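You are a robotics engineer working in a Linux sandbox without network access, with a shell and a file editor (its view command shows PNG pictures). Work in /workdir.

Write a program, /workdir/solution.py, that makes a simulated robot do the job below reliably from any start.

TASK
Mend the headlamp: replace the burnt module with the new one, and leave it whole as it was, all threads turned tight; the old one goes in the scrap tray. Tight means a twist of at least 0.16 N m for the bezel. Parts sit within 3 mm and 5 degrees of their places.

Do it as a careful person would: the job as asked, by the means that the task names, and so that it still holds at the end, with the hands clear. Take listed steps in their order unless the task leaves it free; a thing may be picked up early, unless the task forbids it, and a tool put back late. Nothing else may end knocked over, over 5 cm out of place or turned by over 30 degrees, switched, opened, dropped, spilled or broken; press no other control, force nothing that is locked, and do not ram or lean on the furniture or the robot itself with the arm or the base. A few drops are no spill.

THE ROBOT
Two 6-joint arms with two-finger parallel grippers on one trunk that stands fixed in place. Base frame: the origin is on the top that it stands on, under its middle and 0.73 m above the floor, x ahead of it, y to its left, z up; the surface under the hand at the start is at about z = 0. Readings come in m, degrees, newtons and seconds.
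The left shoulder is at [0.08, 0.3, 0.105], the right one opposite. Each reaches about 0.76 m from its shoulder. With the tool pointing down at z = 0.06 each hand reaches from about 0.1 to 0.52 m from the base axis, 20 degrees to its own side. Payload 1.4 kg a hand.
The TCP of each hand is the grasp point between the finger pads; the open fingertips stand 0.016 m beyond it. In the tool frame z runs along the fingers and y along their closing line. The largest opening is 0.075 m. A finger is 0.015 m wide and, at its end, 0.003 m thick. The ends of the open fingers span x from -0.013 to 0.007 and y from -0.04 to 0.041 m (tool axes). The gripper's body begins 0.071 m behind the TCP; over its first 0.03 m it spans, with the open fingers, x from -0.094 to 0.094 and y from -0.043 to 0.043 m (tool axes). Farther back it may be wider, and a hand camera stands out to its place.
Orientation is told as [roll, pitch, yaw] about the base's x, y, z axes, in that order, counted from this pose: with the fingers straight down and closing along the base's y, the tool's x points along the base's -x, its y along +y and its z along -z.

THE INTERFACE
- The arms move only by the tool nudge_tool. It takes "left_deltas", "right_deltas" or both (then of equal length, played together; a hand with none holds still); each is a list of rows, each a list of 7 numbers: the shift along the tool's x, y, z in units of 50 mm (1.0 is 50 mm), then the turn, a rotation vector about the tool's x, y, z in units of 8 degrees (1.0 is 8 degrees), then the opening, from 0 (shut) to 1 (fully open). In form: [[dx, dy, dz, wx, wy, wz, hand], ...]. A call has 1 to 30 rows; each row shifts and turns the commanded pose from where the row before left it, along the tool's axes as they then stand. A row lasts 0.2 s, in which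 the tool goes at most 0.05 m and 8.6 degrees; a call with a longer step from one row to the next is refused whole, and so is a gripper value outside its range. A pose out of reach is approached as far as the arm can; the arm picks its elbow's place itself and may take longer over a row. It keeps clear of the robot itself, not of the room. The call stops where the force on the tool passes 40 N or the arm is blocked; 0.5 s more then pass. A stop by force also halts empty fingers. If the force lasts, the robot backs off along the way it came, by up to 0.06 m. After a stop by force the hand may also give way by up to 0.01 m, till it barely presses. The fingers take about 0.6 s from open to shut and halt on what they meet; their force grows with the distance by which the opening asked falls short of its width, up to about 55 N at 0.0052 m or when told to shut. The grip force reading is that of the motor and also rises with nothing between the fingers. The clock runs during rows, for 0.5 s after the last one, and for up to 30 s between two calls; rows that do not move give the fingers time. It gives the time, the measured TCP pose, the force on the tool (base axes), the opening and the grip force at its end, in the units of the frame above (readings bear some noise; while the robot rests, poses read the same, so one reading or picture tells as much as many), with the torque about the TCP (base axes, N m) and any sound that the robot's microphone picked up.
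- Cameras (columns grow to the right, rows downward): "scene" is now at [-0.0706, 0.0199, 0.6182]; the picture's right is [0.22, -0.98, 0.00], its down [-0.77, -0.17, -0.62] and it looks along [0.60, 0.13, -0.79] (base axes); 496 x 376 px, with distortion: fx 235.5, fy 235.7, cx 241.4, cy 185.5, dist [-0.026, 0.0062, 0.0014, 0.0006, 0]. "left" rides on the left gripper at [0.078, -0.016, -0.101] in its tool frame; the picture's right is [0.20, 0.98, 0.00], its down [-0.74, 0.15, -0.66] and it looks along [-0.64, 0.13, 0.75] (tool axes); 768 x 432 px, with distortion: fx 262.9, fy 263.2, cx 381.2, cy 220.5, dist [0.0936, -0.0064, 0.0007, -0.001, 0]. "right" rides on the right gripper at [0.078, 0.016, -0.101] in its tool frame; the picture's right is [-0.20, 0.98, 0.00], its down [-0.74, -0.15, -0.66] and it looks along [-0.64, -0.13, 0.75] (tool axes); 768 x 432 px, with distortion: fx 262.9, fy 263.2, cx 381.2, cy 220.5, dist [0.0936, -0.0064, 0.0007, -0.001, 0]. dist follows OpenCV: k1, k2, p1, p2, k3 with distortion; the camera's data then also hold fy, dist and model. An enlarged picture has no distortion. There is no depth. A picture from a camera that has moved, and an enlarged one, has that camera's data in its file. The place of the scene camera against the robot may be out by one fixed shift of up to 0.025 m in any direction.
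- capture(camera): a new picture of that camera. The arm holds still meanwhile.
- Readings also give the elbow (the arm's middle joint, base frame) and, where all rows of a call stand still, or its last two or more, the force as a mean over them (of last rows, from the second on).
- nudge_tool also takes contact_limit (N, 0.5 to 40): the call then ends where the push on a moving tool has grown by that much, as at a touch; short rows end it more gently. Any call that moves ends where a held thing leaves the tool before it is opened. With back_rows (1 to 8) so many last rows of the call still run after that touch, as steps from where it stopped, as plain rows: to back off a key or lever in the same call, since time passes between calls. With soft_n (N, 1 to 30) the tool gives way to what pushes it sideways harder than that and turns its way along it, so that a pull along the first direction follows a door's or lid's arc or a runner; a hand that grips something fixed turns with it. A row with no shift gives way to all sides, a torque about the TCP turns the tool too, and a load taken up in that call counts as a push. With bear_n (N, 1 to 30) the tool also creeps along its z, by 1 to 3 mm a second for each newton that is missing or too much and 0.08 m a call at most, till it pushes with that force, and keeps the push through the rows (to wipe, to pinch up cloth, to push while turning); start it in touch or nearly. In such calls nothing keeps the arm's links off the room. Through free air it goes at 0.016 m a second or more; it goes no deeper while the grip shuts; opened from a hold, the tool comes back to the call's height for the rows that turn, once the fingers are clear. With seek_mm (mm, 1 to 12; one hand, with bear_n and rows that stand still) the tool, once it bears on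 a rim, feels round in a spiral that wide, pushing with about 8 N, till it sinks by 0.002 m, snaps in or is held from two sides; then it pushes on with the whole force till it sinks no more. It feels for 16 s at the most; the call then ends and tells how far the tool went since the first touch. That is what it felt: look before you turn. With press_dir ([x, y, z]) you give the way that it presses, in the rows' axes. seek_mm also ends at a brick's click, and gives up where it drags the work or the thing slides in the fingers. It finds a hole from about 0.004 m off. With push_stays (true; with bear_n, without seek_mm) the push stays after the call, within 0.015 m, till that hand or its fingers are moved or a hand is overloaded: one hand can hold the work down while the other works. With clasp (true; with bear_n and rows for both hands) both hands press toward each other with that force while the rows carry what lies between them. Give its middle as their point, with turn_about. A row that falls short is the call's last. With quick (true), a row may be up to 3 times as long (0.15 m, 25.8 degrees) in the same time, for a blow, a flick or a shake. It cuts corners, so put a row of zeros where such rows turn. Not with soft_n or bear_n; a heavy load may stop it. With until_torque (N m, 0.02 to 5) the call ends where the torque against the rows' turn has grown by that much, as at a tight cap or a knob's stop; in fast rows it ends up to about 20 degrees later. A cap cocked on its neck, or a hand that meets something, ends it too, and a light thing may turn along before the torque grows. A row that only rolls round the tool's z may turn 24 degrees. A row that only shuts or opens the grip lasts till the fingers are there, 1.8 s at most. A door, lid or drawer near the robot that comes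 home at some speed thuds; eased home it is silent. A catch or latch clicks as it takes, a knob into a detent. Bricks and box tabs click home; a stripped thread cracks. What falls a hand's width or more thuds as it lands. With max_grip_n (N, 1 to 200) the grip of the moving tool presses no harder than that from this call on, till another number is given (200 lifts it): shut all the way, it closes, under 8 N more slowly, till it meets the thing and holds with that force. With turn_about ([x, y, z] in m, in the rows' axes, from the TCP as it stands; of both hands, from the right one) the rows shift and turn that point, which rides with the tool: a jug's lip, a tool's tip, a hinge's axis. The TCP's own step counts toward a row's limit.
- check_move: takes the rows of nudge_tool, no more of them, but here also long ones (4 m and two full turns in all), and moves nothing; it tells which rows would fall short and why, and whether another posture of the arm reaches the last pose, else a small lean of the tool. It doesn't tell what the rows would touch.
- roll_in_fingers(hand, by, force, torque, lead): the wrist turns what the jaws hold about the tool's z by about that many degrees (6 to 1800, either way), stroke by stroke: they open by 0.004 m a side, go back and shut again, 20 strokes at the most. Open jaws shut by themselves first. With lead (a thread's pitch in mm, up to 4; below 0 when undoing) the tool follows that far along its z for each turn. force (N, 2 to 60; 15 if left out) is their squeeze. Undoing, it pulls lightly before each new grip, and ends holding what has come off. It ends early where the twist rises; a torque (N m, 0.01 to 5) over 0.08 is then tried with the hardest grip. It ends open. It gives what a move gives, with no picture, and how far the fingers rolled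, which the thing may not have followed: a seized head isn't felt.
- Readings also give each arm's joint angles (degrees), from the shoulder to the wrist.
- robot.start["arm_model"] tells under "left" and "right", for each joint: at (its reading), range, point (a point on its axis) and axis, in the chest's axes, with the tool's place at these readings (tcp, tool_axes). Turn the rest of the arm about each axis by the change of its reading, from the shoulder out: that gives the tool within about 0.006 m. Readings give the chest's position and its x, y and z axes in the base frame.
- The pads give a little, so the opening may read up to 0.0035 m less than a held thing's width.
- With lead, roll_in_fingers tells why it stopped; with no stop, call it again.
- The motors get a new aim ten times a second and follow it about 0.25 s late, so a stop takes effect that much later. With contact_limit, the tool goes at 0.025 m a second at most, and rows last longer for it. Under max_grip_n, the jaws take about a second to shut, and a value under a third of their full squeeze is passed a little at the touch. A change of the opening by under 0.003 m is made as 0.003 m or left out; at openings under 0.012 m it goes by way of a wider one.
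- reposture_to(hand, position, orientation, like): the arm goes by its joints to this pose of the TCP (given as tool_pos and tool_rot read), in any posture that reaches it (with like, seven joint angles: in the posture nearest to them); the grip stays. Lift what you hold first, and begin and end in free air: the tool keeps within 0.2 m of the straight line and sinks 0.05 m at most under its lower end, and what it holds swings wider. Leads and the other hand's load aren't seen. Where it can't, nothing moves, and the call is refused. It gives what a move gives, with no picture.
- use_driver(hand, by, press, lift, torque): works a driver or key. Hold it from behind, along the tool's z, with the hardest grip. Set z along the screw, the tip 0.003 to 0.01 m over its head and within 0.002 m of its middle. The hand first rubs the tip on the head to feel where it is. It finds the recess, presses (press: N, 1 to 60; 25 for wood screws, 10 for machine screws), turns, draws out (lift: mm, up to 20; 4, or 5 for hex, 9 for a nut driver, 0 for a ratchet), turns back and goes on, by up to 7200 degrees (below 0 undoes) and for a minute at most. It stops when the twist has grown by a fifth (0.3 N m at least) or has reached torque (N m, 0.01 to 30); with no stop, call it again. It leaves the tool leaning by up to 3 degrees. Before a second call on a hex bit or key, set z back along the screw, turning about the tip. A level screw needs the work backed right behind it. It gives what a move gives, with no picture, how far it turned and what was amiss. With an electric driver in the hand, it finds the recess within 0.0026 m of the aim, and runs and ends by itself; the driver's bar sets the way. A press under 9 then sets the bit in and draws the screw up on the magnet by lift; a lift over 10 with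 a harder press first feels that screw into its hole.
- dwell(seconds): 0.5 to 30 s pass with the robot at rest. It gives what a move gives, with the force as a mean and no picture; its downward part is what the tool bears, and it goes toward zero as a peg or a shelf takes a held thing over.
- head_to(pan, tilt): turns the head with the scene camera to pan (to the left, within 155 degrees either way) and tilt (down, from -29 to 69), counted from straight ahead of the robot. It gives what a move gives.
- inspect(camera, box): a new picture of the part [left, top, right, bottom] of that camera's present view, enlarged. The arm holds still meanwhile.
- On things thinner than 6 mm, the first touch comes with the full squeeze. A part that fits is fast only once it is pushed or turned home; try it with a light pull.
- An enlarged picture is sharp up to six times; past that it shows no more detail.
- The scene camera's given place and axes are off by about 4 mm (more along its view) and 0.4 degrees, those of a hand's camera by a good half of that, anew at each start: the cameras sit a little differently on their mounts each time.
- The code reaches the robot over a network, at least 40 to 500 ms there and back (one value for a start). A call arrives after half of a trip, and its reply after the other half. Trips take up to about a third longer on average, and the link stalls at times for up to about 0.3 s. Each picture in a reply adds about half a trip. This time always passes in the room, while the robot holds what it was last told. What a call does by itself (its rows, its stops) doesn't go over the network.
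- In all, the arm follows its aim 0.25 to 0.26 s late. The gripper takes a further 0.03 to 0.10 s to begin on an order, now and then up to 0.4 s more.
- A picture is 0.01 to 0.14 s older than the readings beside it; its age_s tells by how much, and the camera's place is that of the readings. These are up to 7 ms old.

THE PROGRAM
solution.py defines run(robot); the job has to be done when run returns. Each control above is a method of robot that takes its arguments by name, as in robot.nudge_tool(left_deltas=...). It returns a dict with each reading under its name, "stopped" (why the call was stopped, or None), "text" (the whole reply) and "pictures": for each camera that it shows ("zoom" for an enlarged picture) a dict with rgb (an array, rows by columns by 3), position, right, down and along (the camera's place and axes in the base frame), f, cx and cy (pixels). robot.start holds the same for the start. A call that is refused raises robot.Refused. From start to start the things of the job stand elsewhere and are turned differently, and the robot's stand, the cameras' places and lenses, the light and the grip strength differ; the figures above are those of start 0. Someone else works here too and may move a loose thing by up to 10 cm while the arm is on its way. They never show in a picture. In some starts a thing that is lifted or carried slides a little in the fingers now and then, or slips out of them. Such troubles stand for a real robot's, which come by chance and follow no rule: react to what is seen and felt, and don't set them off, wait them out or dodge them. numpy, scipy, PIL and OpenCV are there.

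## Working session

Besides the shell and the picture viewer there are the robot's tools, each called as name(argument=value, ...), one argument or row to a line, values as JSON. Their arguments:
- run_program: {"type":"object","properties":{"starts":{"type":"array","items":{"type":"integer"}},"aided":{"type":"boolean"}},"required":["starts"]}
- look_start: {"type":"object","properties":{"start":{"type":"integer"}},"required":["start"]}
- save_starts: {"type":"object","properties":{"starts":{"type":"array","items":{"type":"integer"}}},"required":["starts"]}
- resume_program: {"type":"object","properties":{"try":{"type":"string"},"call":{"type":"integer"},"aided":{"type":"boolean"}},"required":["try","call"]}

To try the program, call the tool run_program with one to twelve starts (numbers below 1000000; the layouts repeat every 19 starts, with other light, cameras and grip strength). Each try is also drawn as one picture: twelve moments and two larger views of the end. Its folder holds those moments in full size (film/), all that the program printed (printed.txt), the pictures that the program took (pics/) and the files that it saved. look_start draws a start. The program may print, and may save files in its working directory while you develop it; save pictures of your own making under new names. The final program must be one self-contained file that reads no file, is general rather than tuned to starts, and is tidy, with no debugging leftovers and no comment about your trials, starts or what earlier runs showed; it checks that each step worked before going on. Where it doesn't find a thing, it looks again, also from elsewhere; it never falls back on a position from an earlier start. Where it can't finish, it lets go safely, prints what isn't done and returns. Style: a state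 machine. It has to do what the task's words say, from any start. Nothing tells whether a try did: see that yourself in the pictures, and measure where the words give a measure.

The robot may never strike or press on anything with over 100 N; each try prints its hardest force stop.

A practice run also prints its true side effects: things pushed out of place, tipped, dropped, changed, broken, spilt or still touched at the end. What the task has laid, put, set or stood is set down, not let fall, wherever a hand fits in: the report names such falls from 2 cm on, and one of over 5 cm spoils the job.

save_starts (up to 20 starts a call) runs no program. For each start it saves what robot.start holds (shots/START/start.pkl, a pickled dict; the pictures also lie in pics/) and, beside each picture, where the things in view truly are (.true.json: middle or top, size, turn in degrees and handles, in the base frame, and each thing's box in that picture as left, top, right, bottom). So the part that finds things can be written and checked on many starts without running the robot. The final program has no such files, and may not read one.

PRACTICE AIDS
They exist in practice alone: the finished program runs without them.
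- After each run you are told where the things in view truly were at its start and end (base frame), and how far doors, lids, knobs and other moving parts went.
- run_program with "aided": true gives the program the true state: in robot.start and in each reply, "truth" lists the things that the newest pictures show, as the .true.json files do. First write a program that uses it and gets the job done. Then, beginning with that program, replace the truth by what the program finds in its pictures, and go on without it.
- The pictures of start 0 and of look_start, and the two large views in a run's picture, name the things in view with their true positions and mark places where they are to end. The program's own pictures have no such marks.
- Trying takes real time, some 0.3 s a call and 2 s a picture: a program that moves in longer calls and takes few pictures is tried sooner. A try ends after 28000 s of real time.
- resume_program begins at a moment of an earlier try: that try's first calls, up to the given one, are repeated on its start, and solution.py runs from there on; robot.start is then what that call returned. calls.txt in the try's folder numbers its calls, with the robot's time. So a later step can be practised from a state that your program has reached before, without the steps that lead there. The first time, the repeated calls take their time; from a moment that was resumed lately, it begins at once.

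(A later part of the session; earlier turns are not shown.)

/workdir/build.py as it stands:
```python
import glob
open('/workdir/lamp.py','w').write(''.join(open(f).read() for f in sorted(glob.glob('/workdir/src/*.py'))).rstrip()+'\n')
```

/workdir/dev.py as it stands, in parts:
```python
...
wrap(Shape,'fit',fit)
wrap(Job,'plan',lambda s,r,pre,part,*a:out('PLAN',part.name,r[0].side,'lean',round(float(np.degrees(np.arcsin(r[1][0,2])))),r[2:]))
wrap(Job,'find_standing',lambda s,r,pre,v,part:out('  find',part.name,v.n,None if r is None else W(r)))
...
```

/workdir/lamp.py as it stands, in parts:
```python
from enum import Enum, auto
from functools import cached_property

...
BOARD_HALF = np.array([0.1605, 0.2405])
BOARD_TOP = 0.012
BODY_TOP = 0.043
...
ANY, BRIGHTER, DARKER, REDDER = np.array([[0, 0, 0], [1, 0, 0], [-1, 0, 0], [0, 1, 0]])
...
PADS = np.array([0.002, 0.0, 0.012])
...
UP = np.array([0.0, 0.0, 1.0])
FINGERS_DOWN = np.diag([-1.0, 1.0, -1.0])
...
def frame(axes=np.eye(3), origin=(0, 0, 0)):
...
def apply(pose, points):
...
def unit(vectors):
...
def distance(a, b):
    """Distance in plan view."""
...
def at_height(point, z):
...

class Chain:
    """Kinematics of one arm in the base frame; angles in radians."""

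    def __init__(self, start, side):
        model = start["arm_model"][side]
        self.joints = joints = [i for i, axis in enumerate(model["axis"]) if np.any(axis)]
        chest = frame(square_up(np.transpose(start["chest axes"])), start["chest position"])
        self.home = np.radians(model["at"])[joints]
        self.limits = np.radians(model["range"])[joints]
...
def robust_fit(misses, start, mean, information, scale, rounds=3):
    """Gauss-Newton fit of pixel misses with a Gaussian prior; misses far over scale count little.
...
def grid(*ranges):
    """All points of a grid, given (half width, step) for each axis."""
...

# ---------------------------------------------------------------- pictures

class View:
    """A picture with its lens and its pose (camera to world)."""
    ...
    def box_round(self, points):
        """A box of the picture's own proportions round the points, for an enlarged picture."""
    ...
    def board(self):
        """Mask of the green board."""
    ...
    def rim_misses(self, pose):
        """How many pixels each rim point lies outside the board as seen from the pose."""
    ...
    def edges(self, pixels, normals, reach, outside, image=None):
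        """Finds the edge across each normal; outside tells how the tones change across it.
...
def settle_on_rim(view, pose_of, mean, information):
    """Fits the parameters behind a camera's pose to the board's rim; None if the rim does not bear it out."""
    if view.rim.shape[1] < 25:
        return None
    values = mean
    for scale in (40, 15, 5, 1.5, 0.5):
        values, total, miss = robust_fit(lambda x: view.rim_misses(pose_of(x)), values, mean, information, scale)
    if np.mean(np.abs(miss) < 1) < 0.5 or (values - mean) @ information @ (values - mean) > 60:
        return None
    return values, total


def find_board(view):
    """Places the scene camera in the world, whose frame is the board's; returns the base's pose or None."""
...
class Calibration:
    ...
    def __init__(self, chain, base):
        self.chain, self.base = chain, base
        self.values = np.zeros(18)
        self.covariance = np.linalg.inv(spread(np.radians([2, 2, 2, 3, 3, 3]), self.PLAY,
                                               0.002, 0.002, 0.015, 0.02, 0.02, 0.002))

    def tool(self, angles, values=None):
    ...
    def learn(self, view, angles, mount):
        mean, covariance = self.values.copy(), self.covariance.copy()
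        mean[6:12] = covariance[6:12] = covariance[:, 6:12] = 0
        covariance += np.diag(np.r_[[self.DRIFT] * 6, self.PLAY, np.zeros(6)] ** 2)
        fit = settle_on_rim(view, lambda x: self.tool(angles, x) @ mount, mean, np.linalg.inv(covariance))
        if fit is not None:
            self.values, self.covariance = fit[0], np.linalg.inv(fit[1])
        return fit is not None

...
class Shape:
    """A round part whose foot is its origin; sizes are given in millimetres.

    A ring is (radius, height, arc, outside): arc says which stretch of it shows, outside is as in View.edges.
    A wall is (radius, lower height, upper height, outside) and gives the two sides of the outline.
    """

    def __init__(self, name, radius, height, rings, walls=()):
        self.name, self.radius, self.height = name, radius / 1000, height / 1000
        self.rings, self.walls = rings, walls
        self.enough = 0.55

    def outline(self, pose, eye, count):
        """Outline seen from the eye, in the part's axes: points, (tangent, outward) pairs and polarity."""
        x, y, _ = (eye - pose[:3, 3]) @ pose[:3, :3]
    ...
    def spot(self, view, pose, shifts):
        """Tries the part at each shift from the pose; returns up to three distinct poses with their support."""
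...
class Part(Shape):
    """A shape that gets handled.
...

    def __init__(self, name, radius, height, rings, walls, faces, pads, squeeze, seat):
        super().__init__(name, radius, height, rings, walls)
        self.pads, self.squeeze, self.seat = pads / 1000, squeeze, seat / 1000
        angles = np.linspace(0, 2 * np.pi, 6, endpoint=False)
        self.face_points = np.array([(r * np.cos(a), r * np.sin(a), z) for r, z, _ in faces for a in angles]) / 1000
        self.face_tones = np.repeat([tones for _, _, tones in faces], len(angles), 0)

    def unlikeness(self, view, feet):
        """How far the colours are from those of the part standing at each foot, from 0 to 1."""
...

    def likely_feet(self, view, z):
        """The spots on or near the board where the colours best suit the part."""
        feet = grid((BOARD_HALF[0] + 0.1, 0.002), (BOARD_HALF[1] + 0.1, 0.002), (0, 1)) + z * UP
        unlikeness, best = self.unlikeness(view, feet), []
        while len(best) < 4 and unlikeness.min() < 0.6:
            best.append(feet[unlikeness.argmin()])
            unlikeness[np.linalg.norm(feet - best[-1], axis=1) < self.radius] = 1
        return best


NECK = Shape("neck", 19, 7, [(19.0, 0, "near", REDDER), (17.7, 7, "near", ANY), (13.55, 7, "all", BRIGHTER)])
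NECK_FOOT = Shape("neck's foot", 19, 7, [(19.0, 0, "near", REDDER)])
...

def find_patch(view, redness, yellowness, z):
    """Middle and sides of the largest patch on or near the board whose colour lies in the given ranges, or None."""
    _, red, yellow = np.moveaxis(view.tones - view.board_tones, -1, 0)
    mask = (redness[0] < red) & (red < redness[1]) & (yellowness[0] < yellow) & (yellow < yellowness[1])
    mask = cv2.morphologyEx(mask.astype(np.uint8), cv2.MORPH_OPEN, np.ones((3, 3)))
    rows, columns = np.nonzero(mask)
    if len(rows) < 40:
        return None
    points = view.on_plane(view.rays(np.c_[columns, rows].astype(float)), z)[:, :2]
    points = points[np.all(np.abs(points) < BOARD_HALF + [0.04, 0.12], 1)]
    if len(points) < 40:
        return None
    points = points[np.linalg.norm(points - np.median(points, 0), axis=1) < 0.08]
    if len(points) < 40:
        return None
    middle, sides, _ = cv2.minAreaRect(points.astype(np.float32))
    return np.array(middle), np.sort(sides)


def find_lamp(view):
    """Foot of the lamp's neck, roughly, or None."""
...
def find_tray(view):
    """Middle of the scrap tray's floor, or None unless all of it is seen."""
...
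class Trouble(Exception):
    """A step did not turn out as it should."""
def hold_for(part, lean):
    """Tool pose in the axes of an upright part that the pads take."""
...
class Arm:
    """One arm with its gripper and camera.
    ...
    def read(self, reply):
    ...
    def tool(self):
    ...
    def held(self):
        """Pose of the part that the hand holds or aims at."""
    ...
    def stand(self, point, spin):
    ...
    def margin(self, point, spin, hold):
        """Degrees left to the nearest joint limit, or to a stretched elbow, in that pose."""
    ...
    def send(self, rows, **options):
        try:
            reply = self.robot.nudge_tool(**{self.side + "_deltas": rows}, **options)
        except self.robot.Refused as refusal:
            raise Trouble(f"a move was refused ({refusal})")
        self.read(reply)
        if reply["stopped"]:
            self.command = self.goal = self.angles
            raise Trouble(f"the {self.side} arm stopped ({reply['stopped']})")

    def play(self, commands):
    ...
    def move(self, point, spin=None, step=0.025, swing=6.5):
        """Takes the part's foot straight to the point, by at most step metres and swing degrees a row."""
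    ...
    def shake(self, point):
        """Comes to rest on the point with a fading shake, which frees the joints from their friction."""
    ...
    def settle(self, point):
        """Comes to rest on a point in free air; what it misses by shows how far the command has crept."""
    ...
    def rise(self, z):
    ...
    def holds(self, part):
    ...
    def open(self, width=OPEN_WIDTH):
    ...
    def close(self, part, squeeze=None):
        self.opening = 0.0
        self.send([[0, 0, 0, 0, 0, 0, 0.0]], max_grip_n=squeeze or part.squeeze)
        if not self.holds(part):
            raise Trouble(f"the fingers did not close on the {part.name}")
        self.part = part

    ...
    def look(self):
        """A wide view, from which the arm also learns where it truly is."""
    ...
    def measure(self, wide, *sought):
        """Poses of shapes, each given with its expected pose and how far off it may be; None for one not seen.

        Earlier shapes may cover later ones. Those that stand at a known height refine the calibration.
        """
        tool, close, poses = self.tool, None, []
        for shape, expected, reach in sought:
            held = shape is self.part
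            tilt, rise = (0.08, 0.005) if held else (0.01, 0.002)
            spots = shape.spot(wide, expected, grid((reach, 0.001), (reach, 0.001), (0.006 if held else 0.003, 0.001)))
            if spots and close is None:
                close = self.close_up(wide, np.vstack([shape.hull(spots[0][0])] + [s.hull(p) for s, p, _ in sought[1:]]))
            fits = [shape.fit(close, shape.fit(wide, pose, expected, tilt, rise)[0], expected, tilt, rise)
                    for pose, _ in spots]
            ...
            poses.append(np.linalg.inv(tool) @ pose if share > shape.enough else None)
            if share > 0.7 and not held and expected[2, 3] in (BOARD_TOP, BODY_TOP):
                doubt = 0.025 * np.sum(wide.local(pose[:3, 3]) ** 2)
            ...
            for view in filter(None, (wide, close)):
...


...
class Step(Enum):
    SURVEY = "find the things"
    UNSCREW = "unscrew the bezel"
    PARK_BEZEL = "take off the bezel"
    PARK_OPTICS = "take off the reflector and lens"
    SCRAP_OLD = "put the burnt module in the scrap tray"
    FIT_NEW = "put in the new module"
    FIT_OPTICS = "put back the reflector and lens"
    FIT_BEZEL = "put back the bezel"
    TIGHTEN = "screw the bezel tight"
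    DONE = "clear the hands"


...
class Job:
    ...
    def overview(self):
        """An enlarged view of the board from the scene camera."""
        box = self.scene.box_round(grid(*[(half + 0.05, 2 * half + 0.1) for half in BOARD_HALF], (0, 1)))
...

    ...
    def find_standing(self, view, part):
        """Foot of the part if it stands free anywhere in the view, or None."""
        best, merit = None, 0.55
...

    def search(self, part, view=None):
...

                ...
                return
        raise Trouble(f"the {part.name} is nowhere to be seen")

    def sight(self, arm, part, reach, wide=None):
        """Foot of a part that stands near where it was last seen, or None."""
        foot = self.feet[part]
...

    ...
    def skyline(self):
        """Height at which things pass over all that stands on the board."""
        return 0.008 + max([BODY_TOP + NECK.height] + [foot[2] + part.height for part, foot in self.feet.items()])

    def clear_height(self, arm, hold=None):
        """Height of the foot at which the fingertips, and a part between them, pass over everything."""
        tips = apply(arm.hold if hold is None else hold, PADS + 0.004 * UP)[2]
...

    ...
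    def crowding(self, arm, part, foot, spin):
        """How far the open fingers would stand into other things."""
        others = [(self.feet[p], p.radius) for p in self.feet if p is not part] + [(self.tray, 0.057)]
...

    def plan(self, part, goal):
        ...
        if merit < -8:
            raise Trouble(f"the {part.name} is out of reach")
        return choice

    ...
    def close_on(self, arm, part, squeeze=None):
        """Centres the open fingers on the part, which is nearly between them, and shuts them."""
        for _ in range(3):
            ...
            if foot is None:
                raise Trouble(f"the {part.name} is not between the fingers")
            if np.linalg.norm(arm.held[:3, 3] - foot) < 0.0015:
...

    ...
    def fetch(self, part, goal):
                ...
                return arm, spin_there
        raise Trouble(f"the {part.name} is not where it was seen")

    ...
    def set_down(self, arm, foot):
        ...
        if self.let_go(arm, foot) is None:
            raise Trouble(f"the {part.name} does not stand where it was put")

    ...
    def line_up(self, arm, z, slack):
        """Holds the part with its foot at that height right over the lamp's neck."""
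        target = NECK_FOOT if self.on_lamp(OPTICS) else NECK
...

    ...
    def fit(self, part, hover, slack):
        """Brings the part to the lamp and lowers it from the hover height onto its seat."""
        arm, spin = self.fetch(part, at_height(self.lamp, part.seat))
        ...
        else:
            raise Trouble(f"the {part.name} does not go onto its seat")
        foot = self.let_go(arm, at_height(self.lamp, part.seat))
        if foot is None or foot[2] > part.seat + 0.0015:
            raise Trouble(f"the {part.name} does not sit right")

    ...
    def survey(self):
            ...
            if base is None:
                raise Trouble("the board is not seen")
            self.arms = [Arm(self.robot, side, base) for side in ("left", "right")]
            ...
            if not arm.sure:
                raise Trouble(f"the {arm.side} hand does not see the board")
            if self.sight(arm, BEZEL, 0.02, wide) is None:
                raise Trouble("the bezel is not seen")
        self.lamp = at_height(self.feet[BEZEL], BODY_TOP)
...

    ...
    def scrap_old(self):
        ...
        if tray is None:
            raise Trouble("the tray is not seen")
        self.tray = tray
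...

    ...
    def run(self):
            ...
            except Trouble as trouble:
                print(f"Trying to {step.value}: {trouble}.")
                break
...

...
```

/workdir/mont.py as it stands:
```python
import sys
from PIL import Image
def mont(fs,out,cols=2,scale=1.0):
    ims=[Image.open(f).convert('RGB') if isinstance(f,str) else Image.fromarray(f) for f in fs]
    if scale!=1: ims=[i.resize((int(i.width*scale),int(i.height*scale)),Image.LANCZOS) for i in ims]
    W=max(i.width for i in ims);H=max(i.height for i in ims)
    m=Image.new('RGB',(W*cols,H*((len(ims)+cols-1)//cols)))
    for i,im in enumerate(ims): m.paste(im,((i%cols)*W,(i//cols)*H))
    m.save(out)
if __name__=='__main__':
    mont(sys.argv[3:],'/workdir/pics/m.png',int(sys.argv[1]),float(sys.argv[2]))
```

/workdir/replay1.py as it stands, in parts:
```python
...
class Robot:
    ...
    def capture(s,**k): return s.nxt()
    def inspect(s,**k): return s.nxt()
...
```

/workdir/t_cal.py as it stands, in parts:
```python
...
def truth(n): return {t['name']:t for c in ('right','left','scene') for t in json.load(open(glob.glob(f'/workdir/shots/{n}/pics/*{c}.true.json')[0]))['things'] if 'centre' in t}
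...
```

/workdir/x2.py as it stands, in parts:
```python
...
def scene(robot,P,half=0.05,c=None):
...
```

```bash
cd /workdir; python3 - <<'E'
def sub(f,a,b,n=1):
    s=open(f).read(); assert s.count(a)>=1,(f,a); open(f,'w').write(s.replace(a,b))
f='src/30_calib.py'
sub(f,'''        values, total, miss = robust_fit(lambda x: view.rim_misses(pose_of(x)), values, mean, information, scale)''',
'''        values, total, miss = robust_fit(lambda x: view.rim_misses(pose_of(x)), values, mean,
                                         information * 0.5 / scale, scale)''')
sub(f,'''        self.values = np.zeros(18)
''','''        self.values, self.last_angles = np.zeros(18), chain.home
''')
sub(f,'''        covariance += np.diag(np.r_[[self.DRIFT] * 6, self.PLAY, np.zeros(6)] ** 2)
''','''        drift = self.DRIFT + 0.004 * np.linalg.norm((angles - self.last_angles)[:5])
        covariance += np.diag(np.r_[[drift] * 6, self.PLAY, np.zeros(6)] ** 2)
''')
sub(f,'self.values, self.covariance = fit[0], np.linalg.inv(fit[1])','self.values, self.covariance, self.last_angles = fit[0], np.linalg.inv(fit[1]), angles')
f='src/40_parts.py'; s=open(f).read()
a=s.index('NECK = Shape'); b=s.index('def find_patch')
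s=s[:a]+'''NECK = Shape("neck", 19, 7, [(19.0, 0, "near", REDDER), (17.7, 6.9, "near", ANY), (13.6, 6.95, "all", BRIGHTER)])
NECK_FOOT = Shape("neck's foot", 19, 7, [(19.0, 0, "near", REDDER)])
OLD_MODULE = Part("burnt module", 12.2, 18,
                  rings=[(12.1, 16.35, "far", BRIGHTER), (12.1, 16.35, "near", DARKER), (9.65, 17.4, "all", ANY),
                         (12.1, 0, "near", BRIGHTER)],
                  walls=[(12.1, 2, 15, BRIGHTER)],
                  faces=[(6, 17.4, (-0.85, 0.27, 0.05)), (11, 17, (-0.75, 0.17, -0.04))],
                  pads=14.5, squeeze=15, seat=43)
NEW_MODULE = Part("new module", 12.2, 18,
                  rings=[(12.1, 16.35, "far", ANY), (9.7, 17.4, "all", DARKER), (12.1, 0, "near", ANY)],
                  walls=[(12.15, 2, 15, ANY)],
                  faces=[(1, 19, (0.35, 0.19, 0.5)), (6.5, 17.4, (0.55, 0.11, -0.04))],
                  pads=14.5, squeeze=15, seat=43)
OPTICS = Part("reflector and lens", 17.7, 32.3,
              rings=[(17.65, 32.3, "all", DARKER), (17.75, 23.4, "near", ANY), (17.65, 0, "near", ANY)],
              walls=[(17.7, 2, 22, ANY)],
              faces=[(5, 32, (0.35, 0.01, -0.09)), (14, 32, (0.3, 0.02, -0.09))],
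              pads=11, squeeze=15, seat=55)
BEZEL = Part("bezel", 23.6, 48.8,
             rings=[(23.6, 0, "near", BRIGHTER), (14.7, 48.8, "near", ANY), (14.6, 48.8, "far", BRIGHTER),
                    (22.25, 48.6, "far", BRIGHTER)],
             walls=[(23.65, 3, 40, BRIGHTER)],
             faces=[(8, 48.8, (-1.5, 0.1, -0.04)), (18.5, 48.8, (-0.9, 0.08, -0.12))],
             pads=18, squeeze=22, seat=48, enough=0.4)


'''+s[b:]
s=s.replace('''    def __init__(self, name, radius, height, rings, walls=()):''','''    def __init__(self, name, radius, height, rings, walls=(), enough=0.55):''')
s=s.replace('''        self.rings, self.walls = rings, walls
        self.enough = 0.55
''','''        self.rings, self.walls, self.enough = rings, walls, enough
''')
s=s.replace('''    A wall is (radius, lower height, upper height, outside) and gives the two sides of the outline.
''','''    A wall is (radius, lower height, upper height, outside) and gives the two sides of the outline.
    The shape counts as seen when the share enough of its outline lies on edges.
''')
s=s.replace('''    def __init__(self, name, radius, height, rings, walls, faces, pads, squeeze, seat):
        super().__init__(name, radius, height, rings, walls)''','''    def __init__(self, *sizes, faces, pads, squeeze, seat, **outline):
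        super().__init__(*sizes, **outline)''')
s=s.replace('''    def likely_feet(self, view, z):
        """The spots on or near the board where the colours best suit the part."""
        feet = grid((BOARD_HALF[0] + 0.1, 0.002), (BOARD_HALF[1] + 0.1, 0.002), (0, 1)) + z * UP
''','''    def likely_feet(self, view):
        """The spots on or near the board where the colours best suit the part."""
        feet = on_ground(grid((BOARD_HALF[0] + 0.1, 0.002), (BOARD_HALF[1] + 0.1, 0.002), (0, 1)))
''')
open(f,'w').write(s)
sub('src/10_geometry.py','''class Chain:''','''def on_ground(points):
    """The points moved down or up onto the board, or onto the bench beside it."""
    points = np.array(points)
    points[..., 2] = BOARD_TOP * np.all(np.abs(points[..., :2]) < BOARD_HALF + 0.005, -1)
    return points


class Chain:''')
f='src/50_arm.py'
sub(f,'''        self.read(reply)
        if reply["stopped"]:
            self.command = self.goal = self.angles
            raise Trouble(f"the {self.side} arm stopped ({reply['stopped']})")
''','''        self.read(reply)
        if reply["stopped"]:
            self.command = self.goal = self.angles
            raise Trouble(f"the {self.side} arm stopped ({reply['stopped']})")
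''')
sub(f,'''        self.opening = 0.0
        self.send([[0, 0, 0, 0, 0, 0, 0.0]], max_grip_n=squeeze or part.squeeze)
        if not self.holds(part):
''','''        width, self.opening = self.width, 0.0
        self.send([[0, 0, 0, 0, 0, 0, 0.0]], max_grip_n=squeeze or part.squeeze)
        if not self.holds(part):
            self.open(width)
''')
sub(f,'expected[2, 3] in (BOARD_TOP, BODY_TOP)','expected[2, 3] in (0, BOARD_TOP, BODY_TOP)')
E
cat > src/60_job.py <<'E'
# ---------------------------------------------------------------- the job

class Step(Enum):
    SURVEY = "find the things"
    UNSCREW = "unscrew the bezel"
    PARK_BEZEL = "take off the bezel"
    PARK_OPTICS = "take off the reflector and lens"
    SCRAP_OLD = "put the burnt module in the scrap tray"
    FIT_NEW = "put in the new module"
    FIT_OPTICS = "put back the reflector and lens"
    FIT_BEZEL = "put back the bezel"
    TIGHTEN = "screw the bezel tight"
    CHECK = "check the result"
    RECOVER = "free the hands"
    DONE = "finish"


STROKE = 100
THREAD = 1150
PITCH = 0.0015
BEZEL_HOME = 0.0433
TRIES = 4


def tilt_of(pose):
    return float(np.degrees(np.arccos(min(1.0, pose[2, 2]))))


class Job:
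    """The state machine, with all that is known of the things.

    feet tells where each part stands that is not being carried, finished which parts are at their last
    places, and wound by how many degrees the bezel may still be screwed on.
    """

    def __init__(self, robot):
        self.robot = robot
        self.arms = []
        self.scene = self.lamp = self.tray = None
        self.feet, self.finished = {}, set()
        self.wound, self.tight, self.checked = THREAD, False, False

    # -- seeing

    def overview(self):
        """An enlarged view of the board from the scene camera."""
        box = self.scene.box_round(grid(*[(half + 0.05, 2 * half + 0.1) for half in BOARD_HALF], (0, 1)))
        view = View(self.robot.inspect(camera="scene", box=box)["pictures"]["zoom"])
        view.pose = self.scene.pose
        return view

    def on_lamp(self, part):
        return part in self.feet and distance(self.feet[part], self.lamp) < 0.012

    def find_standing(self, view, part):
        """Foot of the part if it stands free anywhere in the view, or None."""
        best, merit = None, 0.55
        for foot in part.likely_feet(view):
            for pose, support in part.spot(view, frame(origin=foot), grid((0.005, 0.001), (0.005, 0.001), (0, 1))):
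                if support > merit and part.unlikeness(view, pose[None, :3, 3]) < 0.6:
                    best, merit = on_ground(pose[:3, 3]), support
        return best

    def views(self):
        """Views of the board from above and then from nearby."""
        for arm in self.arms:
            self.rest(arm)
        yield self.overview()
        for arm in self.arms:
            for spin in (0, 60, -60):
                yield self.look_over_board(arm, spin)

    def search(self, part, at_hand):
        """Finds a part that is not where it was, first in the view at hand."""
        for view in chain([at_hand], self.views()):
            foot = self.find_standing(view, part)
            if foot is not None:
                self.feet[part] = foot
                return
        raise Trouble(f"the {part.name} is nowhere to be seen")

    def sight(self, arm, part, reach, wide=None):
        """Foot of a part that stands near where it was last seen, or None."""
        foot, mounted = self.feet[part], self.on_lamp(part)
        shape = NECK if part is OLD_MODULE and mounted else part
        pose, = arm.measure(wide or arm.look(), (shape, frame(origin=foot), reach))
        if pose is None:
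            return None
        self.feet[part] = pose[:3, 3] if mounted and shape is part else at_height(pose[:3, 3], foot[2])
        return pose[:3, 3]

    def seek_tray(self, arm):
        """Looks for the tray from the hand, from the head and from farther back."""
        def views():
            yield arm.look()
            yield self.overview()
            self.travel(arm, self.lamp + 0.1 * unit(at_height(arm.shoulder - self.lamp, 0)) + 0.08 * UP, 0)
            yield arm.look()
            yield self.overview()

        for tray in map(find_tray, views()):
            if tray is not None:
                return tray
        raise Trouble("the tray is not seen")

    # -- moving

    def skyline(self):
        """Height at which things pass over all that stands on the board."""
        return 0.008 + max([BODY_TOP + NECK.height] + [foot[2] + part.height for part, foot in self.feet.items()])

    def clear_height(self, arm):
        """Height of the foot at which the fingertips, and a part between them, pass over everything."""
        tips = apply(arm.hold, PADS + 0.004 * UP)[2]
        return self.skyline() - (0 if arm.part else tips - 0.006)

    def travel(self, arm, point, spin, hold=None):
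        arm.rise(self.clear_height(arm))
        if hold is not None:
            arm.hold = hold
        arm.move(at_height(point, max(point[2], self.clear_height(arm))), spin)

    def rest(self, arm):
        point = at_height(arm.shoulder + 0.24 * arm.ahead + 0.09 * arm.outward, 0.15)
        if distance(arm.tool[:3, 3], point) > 0.03:
            self.travel(arm, point, 0, frame(FINGERS_DOWN))

    def use(self, arm):
        for other in self.arms:
            if other is not arm:
                self.rest(other)
        return arm

    def look_over_board(self, arm, spin):
        way = unit(at_height(-arm.shoulder, 0))
        self.travel(self.use(arm), at_height(arm.shoulder + 0.26 * way, 0.17), spin, frame(FINGERS_DOWN))
        return arm.look()

    def obstacles(self, part):
        """All things but the part, as circles in plan view: other parts, the tray, the cradle and the strap."""
        circles = [(foot, other.radius) for other, foot in self.feet.items() if other is not part]
        circles += [(self.tray, 0.057), (self.lamp, 0.05)]
        return circles + [(self.lamp + [0, y, 0], 0.02) for y in np.arange(-5, 6) * 0.03]

    def crowding(self, arm, part, foot, spin):
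        """How far the open fingers would stand into other things."""
        fingers = apply(arm.stand(foot, spin), [[0, y * (part.radius + 0.022), 0] for y in (-1, 1)])
        return sum(max(0, radius - distance(finger, place)) for place, radius in self.obstacles(part)
                   for finger in fingers if distance(place, foot) > radius)

    def best_spin(self, arm, part, foot, hold):
        """Merit and spin for handling the part at that place."""
        mounted = distance(foot, self.lamp) < 0.012
        high = at_height(foot, part.seat + part.height if mounted else self.skyline())
        return max((min(6, arm.margin(foot, spin, hold), arm.margin(high, spin, hold)) - abs(spin) / 100
                    - (0 if mounted else 200 * self.crowding(arm, part, foot, spin)), spin)
                   for spin in (0, -30, 30, -60, 60, -90, 90, -STROKE, STROKE))

    def plan(self, part, goal):
        """The arm, its hold and its spin that best bring the part to the goal."""
        options = []
        for arm in self.arms:
            for lean in (0, 10, 18, 25):
                hold = hold_for(part, lean)
                (here, spin), (there, _) = (self.best_spin(arm, part, foot, hold) for foot in (self.feet[part], goal))
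                way = 3 * distance(arm.shoulder, goal) + distance(arm.tool[:3, 3], self.lamp)
                options.append((min(here, there) + 0.2 * max(here, there) - lean / 15 - way, arm, hold, spin))
        merit, *choice = max(options, key=lambda option: option[0])
        if merit < -8:
            raise Trouble(f"the {part.name} is out of reach")
        return choice

    def free_spot(self, part, arm):
        """A roomy place on the board between the lamp and the arm's shoulder."""
        def merit(spot):
            room = min(distance(spot, place) - radius for place, radius in self.obstacles(part)) - part.radius
            return 10 * min(room, 0.035) - abs(distance(spot, arm.shoulder) - 0.27) - distance(spot, self.lamp)

        spots = on_ground(grid((BOARD_HALF[0] - 0.0365, 0.0155), (BOARD_HALF[1] - 0.0405, 0.02), (0, 1)))
        return max(spots, key=merit)

    # -- handling

    def close_on(self, arm, part, squeeze=None):
        """Centres the open fingers on the part, which is nearly between them, and shuts them."""
        for _ in range(3):
            arm.settle(self.feet[part])
            foot = self.sight(arm, part, 0.004)
            if foot is None:
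                raise Trouble(f"the {part.name} is not between the fingers")
            if np.linalg.norm(arm.held[:3, 3] - foot) < 0.0018:
                break
        arm.close(part, squeeze)

    def reach_round(self, arm, part, hold, spin):
        """Brings the open fingers down round the part; False if it has turned up elsewhere."""
        self.travel(self.use(arm), self.feet[part], spin, hold)
        arm.open(2 * part.radius + 0.028)
        foot = self.sight(arm, part, 0.018)
        if foot is None:
            self.search(part, arm.look())
            return False
        arm.move(at_height(foot, arm.held[2, 3]))
        arm.move(foot, step=0.008)
        return True

    def fetch(self, part, goal):
        """Takes hold of the part with the arm that can bring it to the goal."""
        for _ in range(TRIES):
            arm, hold, spin = self.plan(part, goal)
            if self.reach_round(arm, part, hold, spin):
                self.close_on(arm, part)
                return arm
        raise Trouble(f"the {part.name} is not where it was seen")

    def regard(self, arm, *more):
        """Notes how the part sits in the fingers, and measures more shapes in the same view."""
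        pose, *poses = arm.measure(arm.look(), (arm.part, arm.held, 0.005), *more)
        if pose is not None and arm.part is not OLD_MODULE:
            arm.hold = np.linalg.inv(pose) @ arm.tool
        return poses

    def lift(self, arm):
        foot = self.feet.pop(arm.part)
        arm.move(at_height(foot, self.skyline()), step=0.008)
        self.regard(arm)

    def carry(self, arm, foot):
        self.travel(arm, foot, self.best_spin(arm, arm.part, foot, arm.hold)[1])

    def let_go(self, arm, foot):
        """Opens the fingers and draws back; returns where the part is then seen to stand, or None."""
        part = arm.part
        self.feet[part] = foot
        arm.open(2 * part.radius + 0.016)
        arm.rise(self.clear_height(arm))
        return self.sight(arm, part, 0.008)

    def set_down(self, arm, foot):
        part = arm.part
        arm.move(foot + 0.014 * UP, step=0.012)
        self.regard(arm)
        arm.move(foot + 0.006 * UP)
        arm.move(foot - 0.0015 * UP, step=0.002)
        if self.let_go(arm, foot) is None:
            raise Trouble(f"the {part.name} does not stand where it was put")

    def put_aside(self, arm):
        foot = self.free_spot(arm.part, arm)
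        self.carry(arm, foot)
        self.set_down(arm, foot)

    def take_off(self, part):
        nearer = min(self.arms, key=lambda arm: distance(arm.shoulder, self.lamp))
        return self.fetch(part, self.free_spot(part, nearer))

    def line_up(self, arm, z, slack):
        """Holds the part with its foot at that height right over the lamp's neck."""
        target = NECK_FOOT if arm.part is BEZEL else NECK
        for _ in range(5):
            arm.settle(at_height(self.lamp, z))
            neck, = self.regard(arm, (target, frame(origin=self.lamp), 0.005))
            if neck is not None:
                self.lamp = at_height(neck[:3, 3], BODY_TOP)
            if distance(arm.held[:3, 3], self.lamp) < slack and tilt_of(arm.held) < 1.2:
                return

    def seated(self, arm):
        self.regard(arm)
        return arm.held[2, 3] < arm.part.seat + 0.0012

    def fit(self, part, hover, slack):
        """Brings the part to the lamp and lowers it from the hover height onto its seat."""
        arm = self.fetch(part, at_height(self.lamp, part.seat))
        self.lift(arm)
        self.carry(arm, at_height(self.lamp, part.seat))
        for _ in range(TRIES):
            arm.move(at_height(self.lamp, hover), step=0.005)
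            self.line_up(arm, hover, slack)
            pressed = at_height(self.lamp, part.seat - 0.002)
            arm.move(pressed, step=0.003)
            if self.seated(arm):
                break
            arm.shake(pressed)
            if self.seated(arm):
                break
        else:
            raise Trouble(f"the {part.name} does not go onto its seat")
        foot = self.let_go(arm, at_height(self.lamp, part.seat))
        if foot is None or foot[2] > part.seat + 0.0015:
            raise Trouble(f"the {part.name} does not sit right")
        self.finished.add(part)

    def begin_strokes(self, spin):
        """Puts the open fingers of the better placed arm round the bezel on the lamp."""
        hold = hold_for(BEZEL, 0)
        arm = min(self.arms, key=lambda arm: distance(arm.shoulder, self.lamp)
                  + 0.02 * distance(arm.tool[:3, 3], self.lamp))
        if not self.reach_round(arm, BEZEL, hold, spin):
            self.finished.discard(BEZEL)
            raise Trouble("the bezel is not on the lamp")
        return arm

    def wind_on(self, arm, twists):
        """One stroke of screwing, in ever finer steps as the twist grows; True if it ends on the bezel's stop."""
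        foot, load, loaded = self.feet[BEZEL], 0, 0
        while arm.spin < STROKE:
            angle = 2 if load > 0.15 else 6 if load > 0.07 else 20
            arm.move(foot - PITCH * (arm.spin + angle + STROKE) / 360 * UP, min(STROKE, arm.spin + angle))
            twists.append(arm.twist)
            load = arm.twist - np.median(twists[:20])
            loaded += angle * (load > 0.15)
            if load > 0.28 or loaded > 36:
                return True
        return False

    # -- the steps

    def survey(self):
        if not self.arms:
            self.scene = View(self.robot.start["pictures"]["scene"])
            base = find_board(self.scene)
            for pan in (0, 20, -20):
                if base is None:
                    self.robot.head_to(pan=pan, tilt=50)
                    self.scene = View(self.robot.capture(camera="scene")["pictures"]["scene"])
                    base = find_board(self.scene)
            if base is None:
                raise Trouble("the board is not seen")
            self.arms = [Arm(self.robot, side, base) for side in ("left", "right")]
        self.feet = {BEZEL: BEZEL_HOME * UP}
        for view in chain([self.scene], self.views()):
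            lamp, self.tray = find_lamp(view), find_tray(view)
            if lamp is not None and self.tray is not None:
                break
        else:
            raise Trouble("the lamp or the tray is not seen")
        self.lamp, self.feet[BEZEL] = lamp, at_height(lamp, BEZEL_HOME)
        for arm in sorted(self.arms, key=lambda arm: -distance(arm.shoulder, lamp)):
            for spin in (-50, 50, 0):
                wide = self.look_over_board(arm, spin)
            if not arm.sure:
                raise Trouble(f"the {arm.side} hand does not see the board")
            if self.sight(arm, BEZEL, 0.02, wide) is None:
                raise Trouble("the bezel is not seen")
        self.lamp = at_height(self.feet[BEZEL], BODY_TOP)
        self.feet.update({part: at_height(self.lamp, part.seat) for part in (OLD_MODULE, OPTICS)})
        self.search(NEW_MODULE, wide)

    def unscrew(self):
        arm = self.begin_strokes(STROKE)
        while self.wound > 0:
            arm.move(self.feet[BEZEL], STROKE)
            self.close_on(arm, BEZEL, 30)
            arm.move(self.feet[BEZEL], -STROKE)
            self.wound -= 2 * STROKE
            arm.open()

    def park_bezel(self):
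        arm = self.take_off(BEZEL)
        arm.move(self.feet[BEZEL] + 0.02 * UP, step=0.004)
        neck, = self.regard(arm, (NECK_FOOT, frame(origin=self.lamp), 0.004))
        if neck is None and self.setbacks[Step.PARK_BEZEL] < 2:
            arm.move(self.feet[BEZEL], step=0.003)
            self.wound = 4 * STROKE
            raise Trouble("the lamp does not stay behind")
        self.lift(arm)
        self.put_aside(arm)

    def park_optics(self):
        arm = self.take_off(OPTICS)
        self.lift(arm)
        self.put_aside(arm)

    def scrap_old(self):
        arm = self.fetch(OLD_MODULE, self.tray)
        self.lift(arm)
        for _ in range(TRIES):
            self.carry(arm, self.tray)
            self.tray = self.seek_tray(arm)
            if distance(arm.held[:3, 3], self.tray) < 0.008:
                break
        else:
            raise Trouble("the hand does not get over the tray")
        self.set_down(arm, self.tray)
        self.finished.add(OLD_MODULE)

    def fit_new(self):
        self.fit(NEW_MODULE, 0.058, 0.0015)

    def fit_optics(self):
        self.fit(OPTICS, 0.07, 0.0012)

    def fit_bezel(self):
        self.fit(BEZEL, 0.093, 0.001)

    def tighten(self):
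        arm, twists = self.begin_strokes(-STROKE), []
        self.wound = THREAD
        for _ in range(9):
            arm.move(self.feet[BEZEL], -STROKE)
            self.close_on(arm, BEZEL)
            stiff = self.wind_on(arm, twists)
            arm.open()
            if stiff:
                foot = self.sight(arm, BEZEL, 0.004)
                self.tight = foot is not None and foot[2] < BEZEL_HOME + 0.0015
                break
        if not self.tight:
            self.finished.discard(BEZEL)
            raise Trouble("the bezel does not screw home")

    def check(self):
        for arm in self.arms:
            self.rest(arm)
        self.checked = True

    def recover(self):
        """Stands aside what a hand still carries; what has slipped out is first sought under the hand."""
        for arm in self.arms:
            part, below = arm.part, arm.held[:3, 3]
            if part and part not in self.feet and arm.holds(part):
                self.put_aside(arm)
                continue
            if part and part not in self.feet:
                over_lamp = distance(below, self.lamp) < 0.012
                self.feet[part] = at_height(self.lamp, part.seat) if over_lamp else on_ground(below)
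            if part:
                arm.open(2 * part.radius + 0.016)
            arm.rise(self.clear_height(arm))

    # -- the order of the steps

    def next_step(self):
        if NEW_MODULE not in self.feet:
            return Step.SURVEY
        if self.on_lamp(BEZEL) and BEZEL not in self.finished and self.wound > 0:
            return Step.UNSCREW
        if self.on_lamp(OLD_MODULE) and self.on_lamp(BEZEL):
            return Step.PARK_BEZEL
        if self.on_lamp(OLD_MODULE) and self.on_lamp(OPTICS):
            return Step.PARK_OPTICS
        for part, step in ((OLD_MODULE, Step.SCRAP_OLD), (NEW_MODULE, Step.FIT_NEW),
                           (OPTICS, Step.FIT_OPTICS), (BEZEL, Step.FIT_BEZEL)):
            if part not in self.finished:
                return step
        return Step.DONE if self.checked else Step.CHECK if self.tight else Step.TIGHTEN

    def run(self):
        step, self.setbacks = Step.SURVEY, Counter()
        while step is not Step.DONE:
            try:
                getattr(self, step.name.lower())()
                step = self.next_step()
            except Trouble as trouble:
                print(f"Trying to {step.value}: {trouble}.")
                self.setbacks[step] += 1
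                if self.setbacks[step] > TRIES:
                    return self.give_up()
                step = Step.RECOVER
        print("The headlamp is mended and the burnt module is in the scrap tray.")

    def give_up(self):
        with suppress(Trouble):
            self.recover()
        for arm in self.arms:
            with suppress(Trouble):
                arm.open()
                self.rest(arm)
        steps = list(Step)
        undone = steps[steps.index(self.next_step()):steps.index(Step.CHECK)]
        print("Not done: " + "; ".join(step.value for step in undone or [Step.CHECK]) + ".")


def run(robot):
    Job(robot).run()
E
sed -i '1i from collections import Counter\nfrom contextlib import suppress' src/00_head.py; sed -i 's/^from functools import cached_property/from functools import cached_property\nfrom itertools import chain/' src/00_head.py
python3 - <<'E'
def sub(f,a,b,n=1):
    s=open(f).read(); assert s.count(a)>=1,(f,a); open(f,'w').write(s.replace(a,b))
sub('/workdir/src/60_job.py','step, self.setbacks = Step.SURVEY, Counter()','step = Step.SURVEY')
sub('/workdir/src/60_job.py','''        self.feet, self.finished = {}, set()''','''        self.feet, self.finished, self.setbacks = {}, set(), Counter()''')
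sub('/workdir/dev.py',"round(float(np.degrees(np.arcsin(r[1][0,2])))),r[2:]","round(float(np.degrees(np.arcsin(r[1][0,2])))),r[2]")
E
python3 build.py; grep -n "chain" lamp.py | grep -v "self.chain" ; cat t_arm.py | head -50
```

```text
5:from itertools import chain
385:    def __init__(self, chain, base):
387:        self.values, self.last_angles = np.zeros(18), chain.home
853:        for view in chain([at_hand], self.views()):
1110:        for view in chain([self.scene], self.views()):
from t_cal import *
import lamp,sys
J=[0,1,3,4,5,6]
def setup(n):
    S=pickle.load(open(f'/workdir/shots/{n}/start.pkl','rb')); B=find_board(View(S['pictures']['scene'])); C={};M={}
    for side in ('right','left'):
        h=View(S['pictures'][side]); M[side]=find_mount(h,side,np.linalg.inv(toolpose(S,side))@h.told); C[side]=Calibration(Chain(S,side),B)
    return S,C,M
def angles(c,l): return c.chain.inverse(frame(l['R'],l['p']),np.radians(l['q'][J]))
if __name__=='__main__':
  for run,n in (('004_start4',4),('004_start7',7),('012_start4',4)):
    S,C,M=setup(n); T=truth(n); data=[]
    for l in pickle.load(open(f'runs/{run}/log.pkl','rb')):
        if l['tag'] in('pic','fing'):
            s=l['side']; c=C[s]; v=View(l['pictures'][s]); q=angles(c,l); p0=c.tool(q); t0=time.time()
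            ok=c.learn(v,q,M[s]); p1=c.tool(q); m=v.rim_misses(p1@M[s]) if v.rim.shape[1] else np.zeros(1)
            J_=np.stack([(c.tool(q,c.values+1e-6*e)[:3,3]-p1[:3,3])/1e-6 for e in np.eye(18)],1)
            if len(sys.argv)<2: print(s[0],ok,np.round(np.degrees(q)).astype(int),'jump',(p1-p0)[:3,3]*1000,round(np.degrees(np.linalg.norm(turn_vector(p1[:3,:3]@p0[:3,:3].T))),2),'sd',np.sqrt(np.diag(J_@c.covariance@J_.T))*1000,len(m),round(np.median(abs(m)),2),round(np.mean(abs(m)<1),2),'play',np.degrees(c.values[6:12]),round(time.time()-t0,2))
            if ok: data.append((s,v,q,p1@M[s]))
    for s in C:
        c=C[s]; print(run,s,'dq',np.degrees(c.values[:6]),'board',(np.linalg.inv(c.base@nudge_frame(c.values[12:]))[:3,3]-[*T['headlamp board']['centre'][:2],0])*1000)
    # half sizes
    from scipy.optimize import least_squares
    for s in C:
        D=[d for d in data if d[0]==s]; c=C[s]
        def f(x):
            lamp.BOARD_HALF=np.array([.16,.24])+x[18:20]; r=[]
            for i,(s_,v,q,p) in enumerate(D):
                y=c.values+x[:18]; y[6:12]=x[20+6*i:26+6*i]; m=v.rim_misses(c.tool(q,y)@M[s])[::3]; r+=[np.sign(m)*np.sqrt(np.log1p((m/.5)**2))*.5,y[6:12]/c.PLAY]
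            return np.concatenate(r+[x[:18]/.02])
        o=least_squares(f,np.zeros(20+6*len(D)),x_scale=1e-3,max_nfev=8); print('  half',o.x[18:20]*1000,'play sd',np.degrees(o.x[20:].reshape(-1,6).std(0)),'base z',(c.values[17]+o.x[17])*1000); lamp.BOARD_HALF=np.array([.16,.24])
```

```bash
cd /workdir; python3 - <<'E'
def sub(f,a,b,n=1):
    s=open(f).read(); assert s.count(a)>=1,(f,a); open(f,'w').write(s.replace(a,b))
f='src/60_job.py'
sub('src/00_head.py','from itertools import chain\n','')
sub('src/00_head.py','from collections import Counter','import itertools\nfrom collections import Counter')
sub(f,' in chain(',' in itertools.chain(')
sub(f,'''    RECOVER = "free the hands"
    DONE = "finish"
''','''    DONE = "finish"
    RECOVER = "free the hands"
''')
sub(f,'''    feet tells where each part stands that is not being carried, finished which parts are at their last
    places, and wound by how many degrees the bezel may still be screwed on.
''','''    feet tells where each part stands that is not being carried, and wound by how many degrees the bezel
    may still be screwed on.
''')
sub(f,'''        self.feet, self.finished, self.setbacks = {}, set(), Counter()
        self.wound, self.tight, self.checked = THREAD, False, False
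''','''        self.feet, self.wound = {}, THREAD
        self.done, self.setbacks = set(), Counter()
''')
sub(f,'''        return 0.008 + max([BODY_TOP + NECK.height] + [foot[2] + part.height for part, foot in self.feet.items()])''',
'''        tops = [foot[2] + part.height for part, foot in self.feet.items()] or [BEZEL_HOME + BEZEL.height]
        return 0.008 + max(BODY_TOP + NECK.height, *tops)''')
sub(f,'''        self.feet = {BEZEL: BEZEL_HOME * UP}
''','')
sub(f,'''        self.finished.add(part)
''','')
sub(f,'''        self.finished.add(OLD_MODULE)
''','')
sub(f,'self.finished.discard(BEZEL)','self.done.discard(Step.FIT_BEZEL)')
sub(f,'''                self.tight = foot is not None and foot[2] < BEZEL_HOME + 0.0015
                break
        if not self.tight:
            self.done.discard(Step.FIT_BEZEL)
            raise Trouble("the bezel does not screw home")
''','''                if foot is not None and foot[2] < BEZEL_HOME + 0.0015:
                    return
                break
        self.done.discard(Step.FIT_BEZEL)
        raise Trouble("the bezel does not screw home")
''')
sub(f,'''        self.checked = True
''','')
s=open(f).read(); a=s.index('    def next_step'); b=s.index('def run(robot)')
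s=s[:a]+'''    def steps_left(self):
        """Taking apart is due while the parts are in the way; the other steps until they are done."""
        due = {Step.UNSCREW: self.on_lamp(BEZEL) and self.wound > 0 and Step.FIT_BEZEL not in self.done,
               Step.PARK_BEZEL: self.on_lamp(BEZEL) and self.on_lamp(OLD_MODULE),
               Step.PARK_OPTICS: self.on_lamp(OPTICS) and self.on_lamp(OLD_MODULE),
               Step.RECOVER: False}
        return [step for step in Step if due.get(step, step not in self.done)]

    def run(self):
        step = Step.SURVEY
        while step is not Step.DONE:
            try:
                getattr(self, step.name.lower())()
                self.done.add(step)
                step = self.steps_left()[0]
            except Trouble as trouble:
                print(f"Trying to {step.value}: {trouble}.")
                self.setbacks[step] += 1
                if self.setbacks[step] > TRIES:
                    return self.give_up()
                step = Step.RECOVER
        print("The headlamp is mended and the burnt module is in the scrap tray.")

    def give_up(self):
        with suppress(Trouble):
            self.recover()
        for arm in self.arms:
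            with suppress(Trouble):
                arm.open()
                self.rest(arm)
        print("Not done: " + "; ".join(step.value for step in self.steps_left()[:-1]) + ".")


'''+s[b:]
open(f,'w').write(s)
E
python3 build.py
cat > t_plan.py <<'E'
from t_cal import *
import lamp,sys
for n in range(19):
    S=pickle.load(open(f'shots/{n}/start.pkl','rb')); R=type('R',(),dict(start=S)); j=Job(R); sc=View(S['pictures']['scene']); base=find_board(sc)
    j.arms=[Arm(R,s,base) for s in ('left','right')]; j.lamp=find_lamp(sc); j.tray=find_tray(sc); T=truth(n); Bc=np.array([*T['headlamp board']['centre'][:2],0])
    j.feet={p:at_height(j.lamp,p.seat) for p in (OLD_MODULE,OPTICS,BEZEL)}; j.feet[NEW_MODULE]=at_height(np.array(T['new module']['centre'])-Bc,.012)
    o=[n,((j.lamp+Bc)[:2]*100).round().astype(int)]; t=time.time()
    def P(part,goal):
        a,h,s=j.plan(part,goal); m,s2=j.best_spin(a,part,goal,h); o.append(f"{a.side[0]}{np.degrees(np.arcsin(h[0,2])):.0f}/{s}>{s2}({min(m,j.best_spin(a,part,j.feet[part],h)[0]):.0f})"); j.feet[part]=goal
    near=min(j.arms,key=lambda a:distance(a.shoulder,j.lamp))
    for p in (BEZEL,OPTICS): g=j.free_spot(p,near); o.append(((g-j.lamp)[:2]*1000).round().astype(int)); P(p,g)
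    P(OLD_MODULE,j.tray)
    for p in (NEW_MODULE,OPTICS,BEZEL): P(p,at_height(j.lamp,p.seat))
    print(*o,round(time.time()-t,1))
E
python3 t_plan.py
```

```text
0 [ 32 -10] [-75  77] r0/0>0(6) [-75 -83] r0/0>0(6) l18/0>0(6) r0/0>0(6) r0/0>0(6) r0/0>0(6) 4.4
1 [26 -5] [  86 -102] r0/0>30(6) [-69 -82] r0/0>0(6) l0/30>0(6) r0/60>0(5) r0/0>0(6) r0/0>0(6) 4.4
2 [31  0] [-73  80] l10/0>0(6) [-73 160] l0/-60>0(5) l0/0>0(6) r0/0>0(6) l0/0>-60(5) l10/0>0(6) 4.2
3 [26 -5] [-72 -80] r0/0>0(6) [-72  80] r0/0>0(6) r0/0>0(6) r0/0>0(6) r0/0>0(6) r0/0>0(6) 3.9
4 [22  0] [-74 -80] r0/0>0(6) [ 65 -80] r0/0>0(6) l0/0>0(6) r0/0>0(6) r0/0>0(6) r0/0>0(6) 3.6
5 [31 -5] [-69 -80] r0/60>0(5) [ 70 -80] r0/0>30(6) l10/0>0(6) r10/0>0(6) r0/0>0(6) r0/0>60(5) 4.6
6 [31 -5] [-74 -81] r0/60>0(5) [-74  79] r0/0>60(5) l10/0>0(6) r0/60>0(5) r0/0>0(6) r0/0>60(5) 4.0
7 [31  0] [-74 -80] r10/0>0(6) [ -74 -160] r0/60>0(5) l0/0>0(6) r0/60>0(5) r0/0>60(5) r10/0>0(6) 4.2
8 [31  0] [-72 100] l10/0>0(6) [-72 180] l10/0>0(6) r18/0>0(6) r0/0>0(6) l10/0>0(6) l10/0>0(6) 4.5
9 [ 26 -10] [ 86 -81] r0/0>0(6) [-69  79] r0/0>0(6) l10/0>0(6) r0/0>0(6) r0/0>0(6) r0/0>0(6) 4.1
10 [31  5] [-73  79] l0/-60>0(5) [-73 -81] r10/0>0(6) l0/0>0(6) r10/0>0(6) l0/0>0(6) l0/0>-60(5) 3.9
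11 [31  0] [-73 -81] r10/0>0(6) [ -73 -161] r0/60>0(5) l0/0>0(6) r18/0>0(6) r0/0>60(5) r10/0>0(6) 4.1
12 [31  0] [-73  80] l10/0>0(6) [-73 160] l0/-60>0(5) l0/0>0(6) l10/0>0(6) l0/0>-60(5) l10/0>0(6) 3.9
13 [26 10] [97 62] l0/0>0(6) [-74 -78] l0/0>0(6) l0/0>0(6) l10/0>0(6) l0/0>0(6) l0/0>0(6) 4.6
14 [31 -5] [ 86 -81] r10/0>0(6) [-69 -81] r0/0>0(6) r10/0>0(6) r0/60>0(5) r0/0>0(6) r10/0>0(6) 4.2
15 [31  0] [-72  79] l10/0>0(6) [-72 159] l0/-60>0(5) l0/0>0(6) r0/0>0(6) l0/0>-60(5) l10/0>0(6) 4.0
16 [ 31 -10] [ 84 -81] r0/0>60(5) [-71  79] r0/0>0(6) l18/0>0(6) r0/0>0(6) r0/0>0(6) r0/0>0(6) 4.8
17 [31  0] [-72  80] l10/0>0(6) [-72 160] l0/-60>0(5) l0/0>0(6) r10/0>0(6) l0/0>-60(5) l10/0>0(6) 4.1
18 [31  5] [-71  81] l10/0>0(6) [-71 -79] r10/0>0(6) l0/0>0(6) l10/0>0(6) l0/0>0(6) l10/0>0(6) 3.8
```

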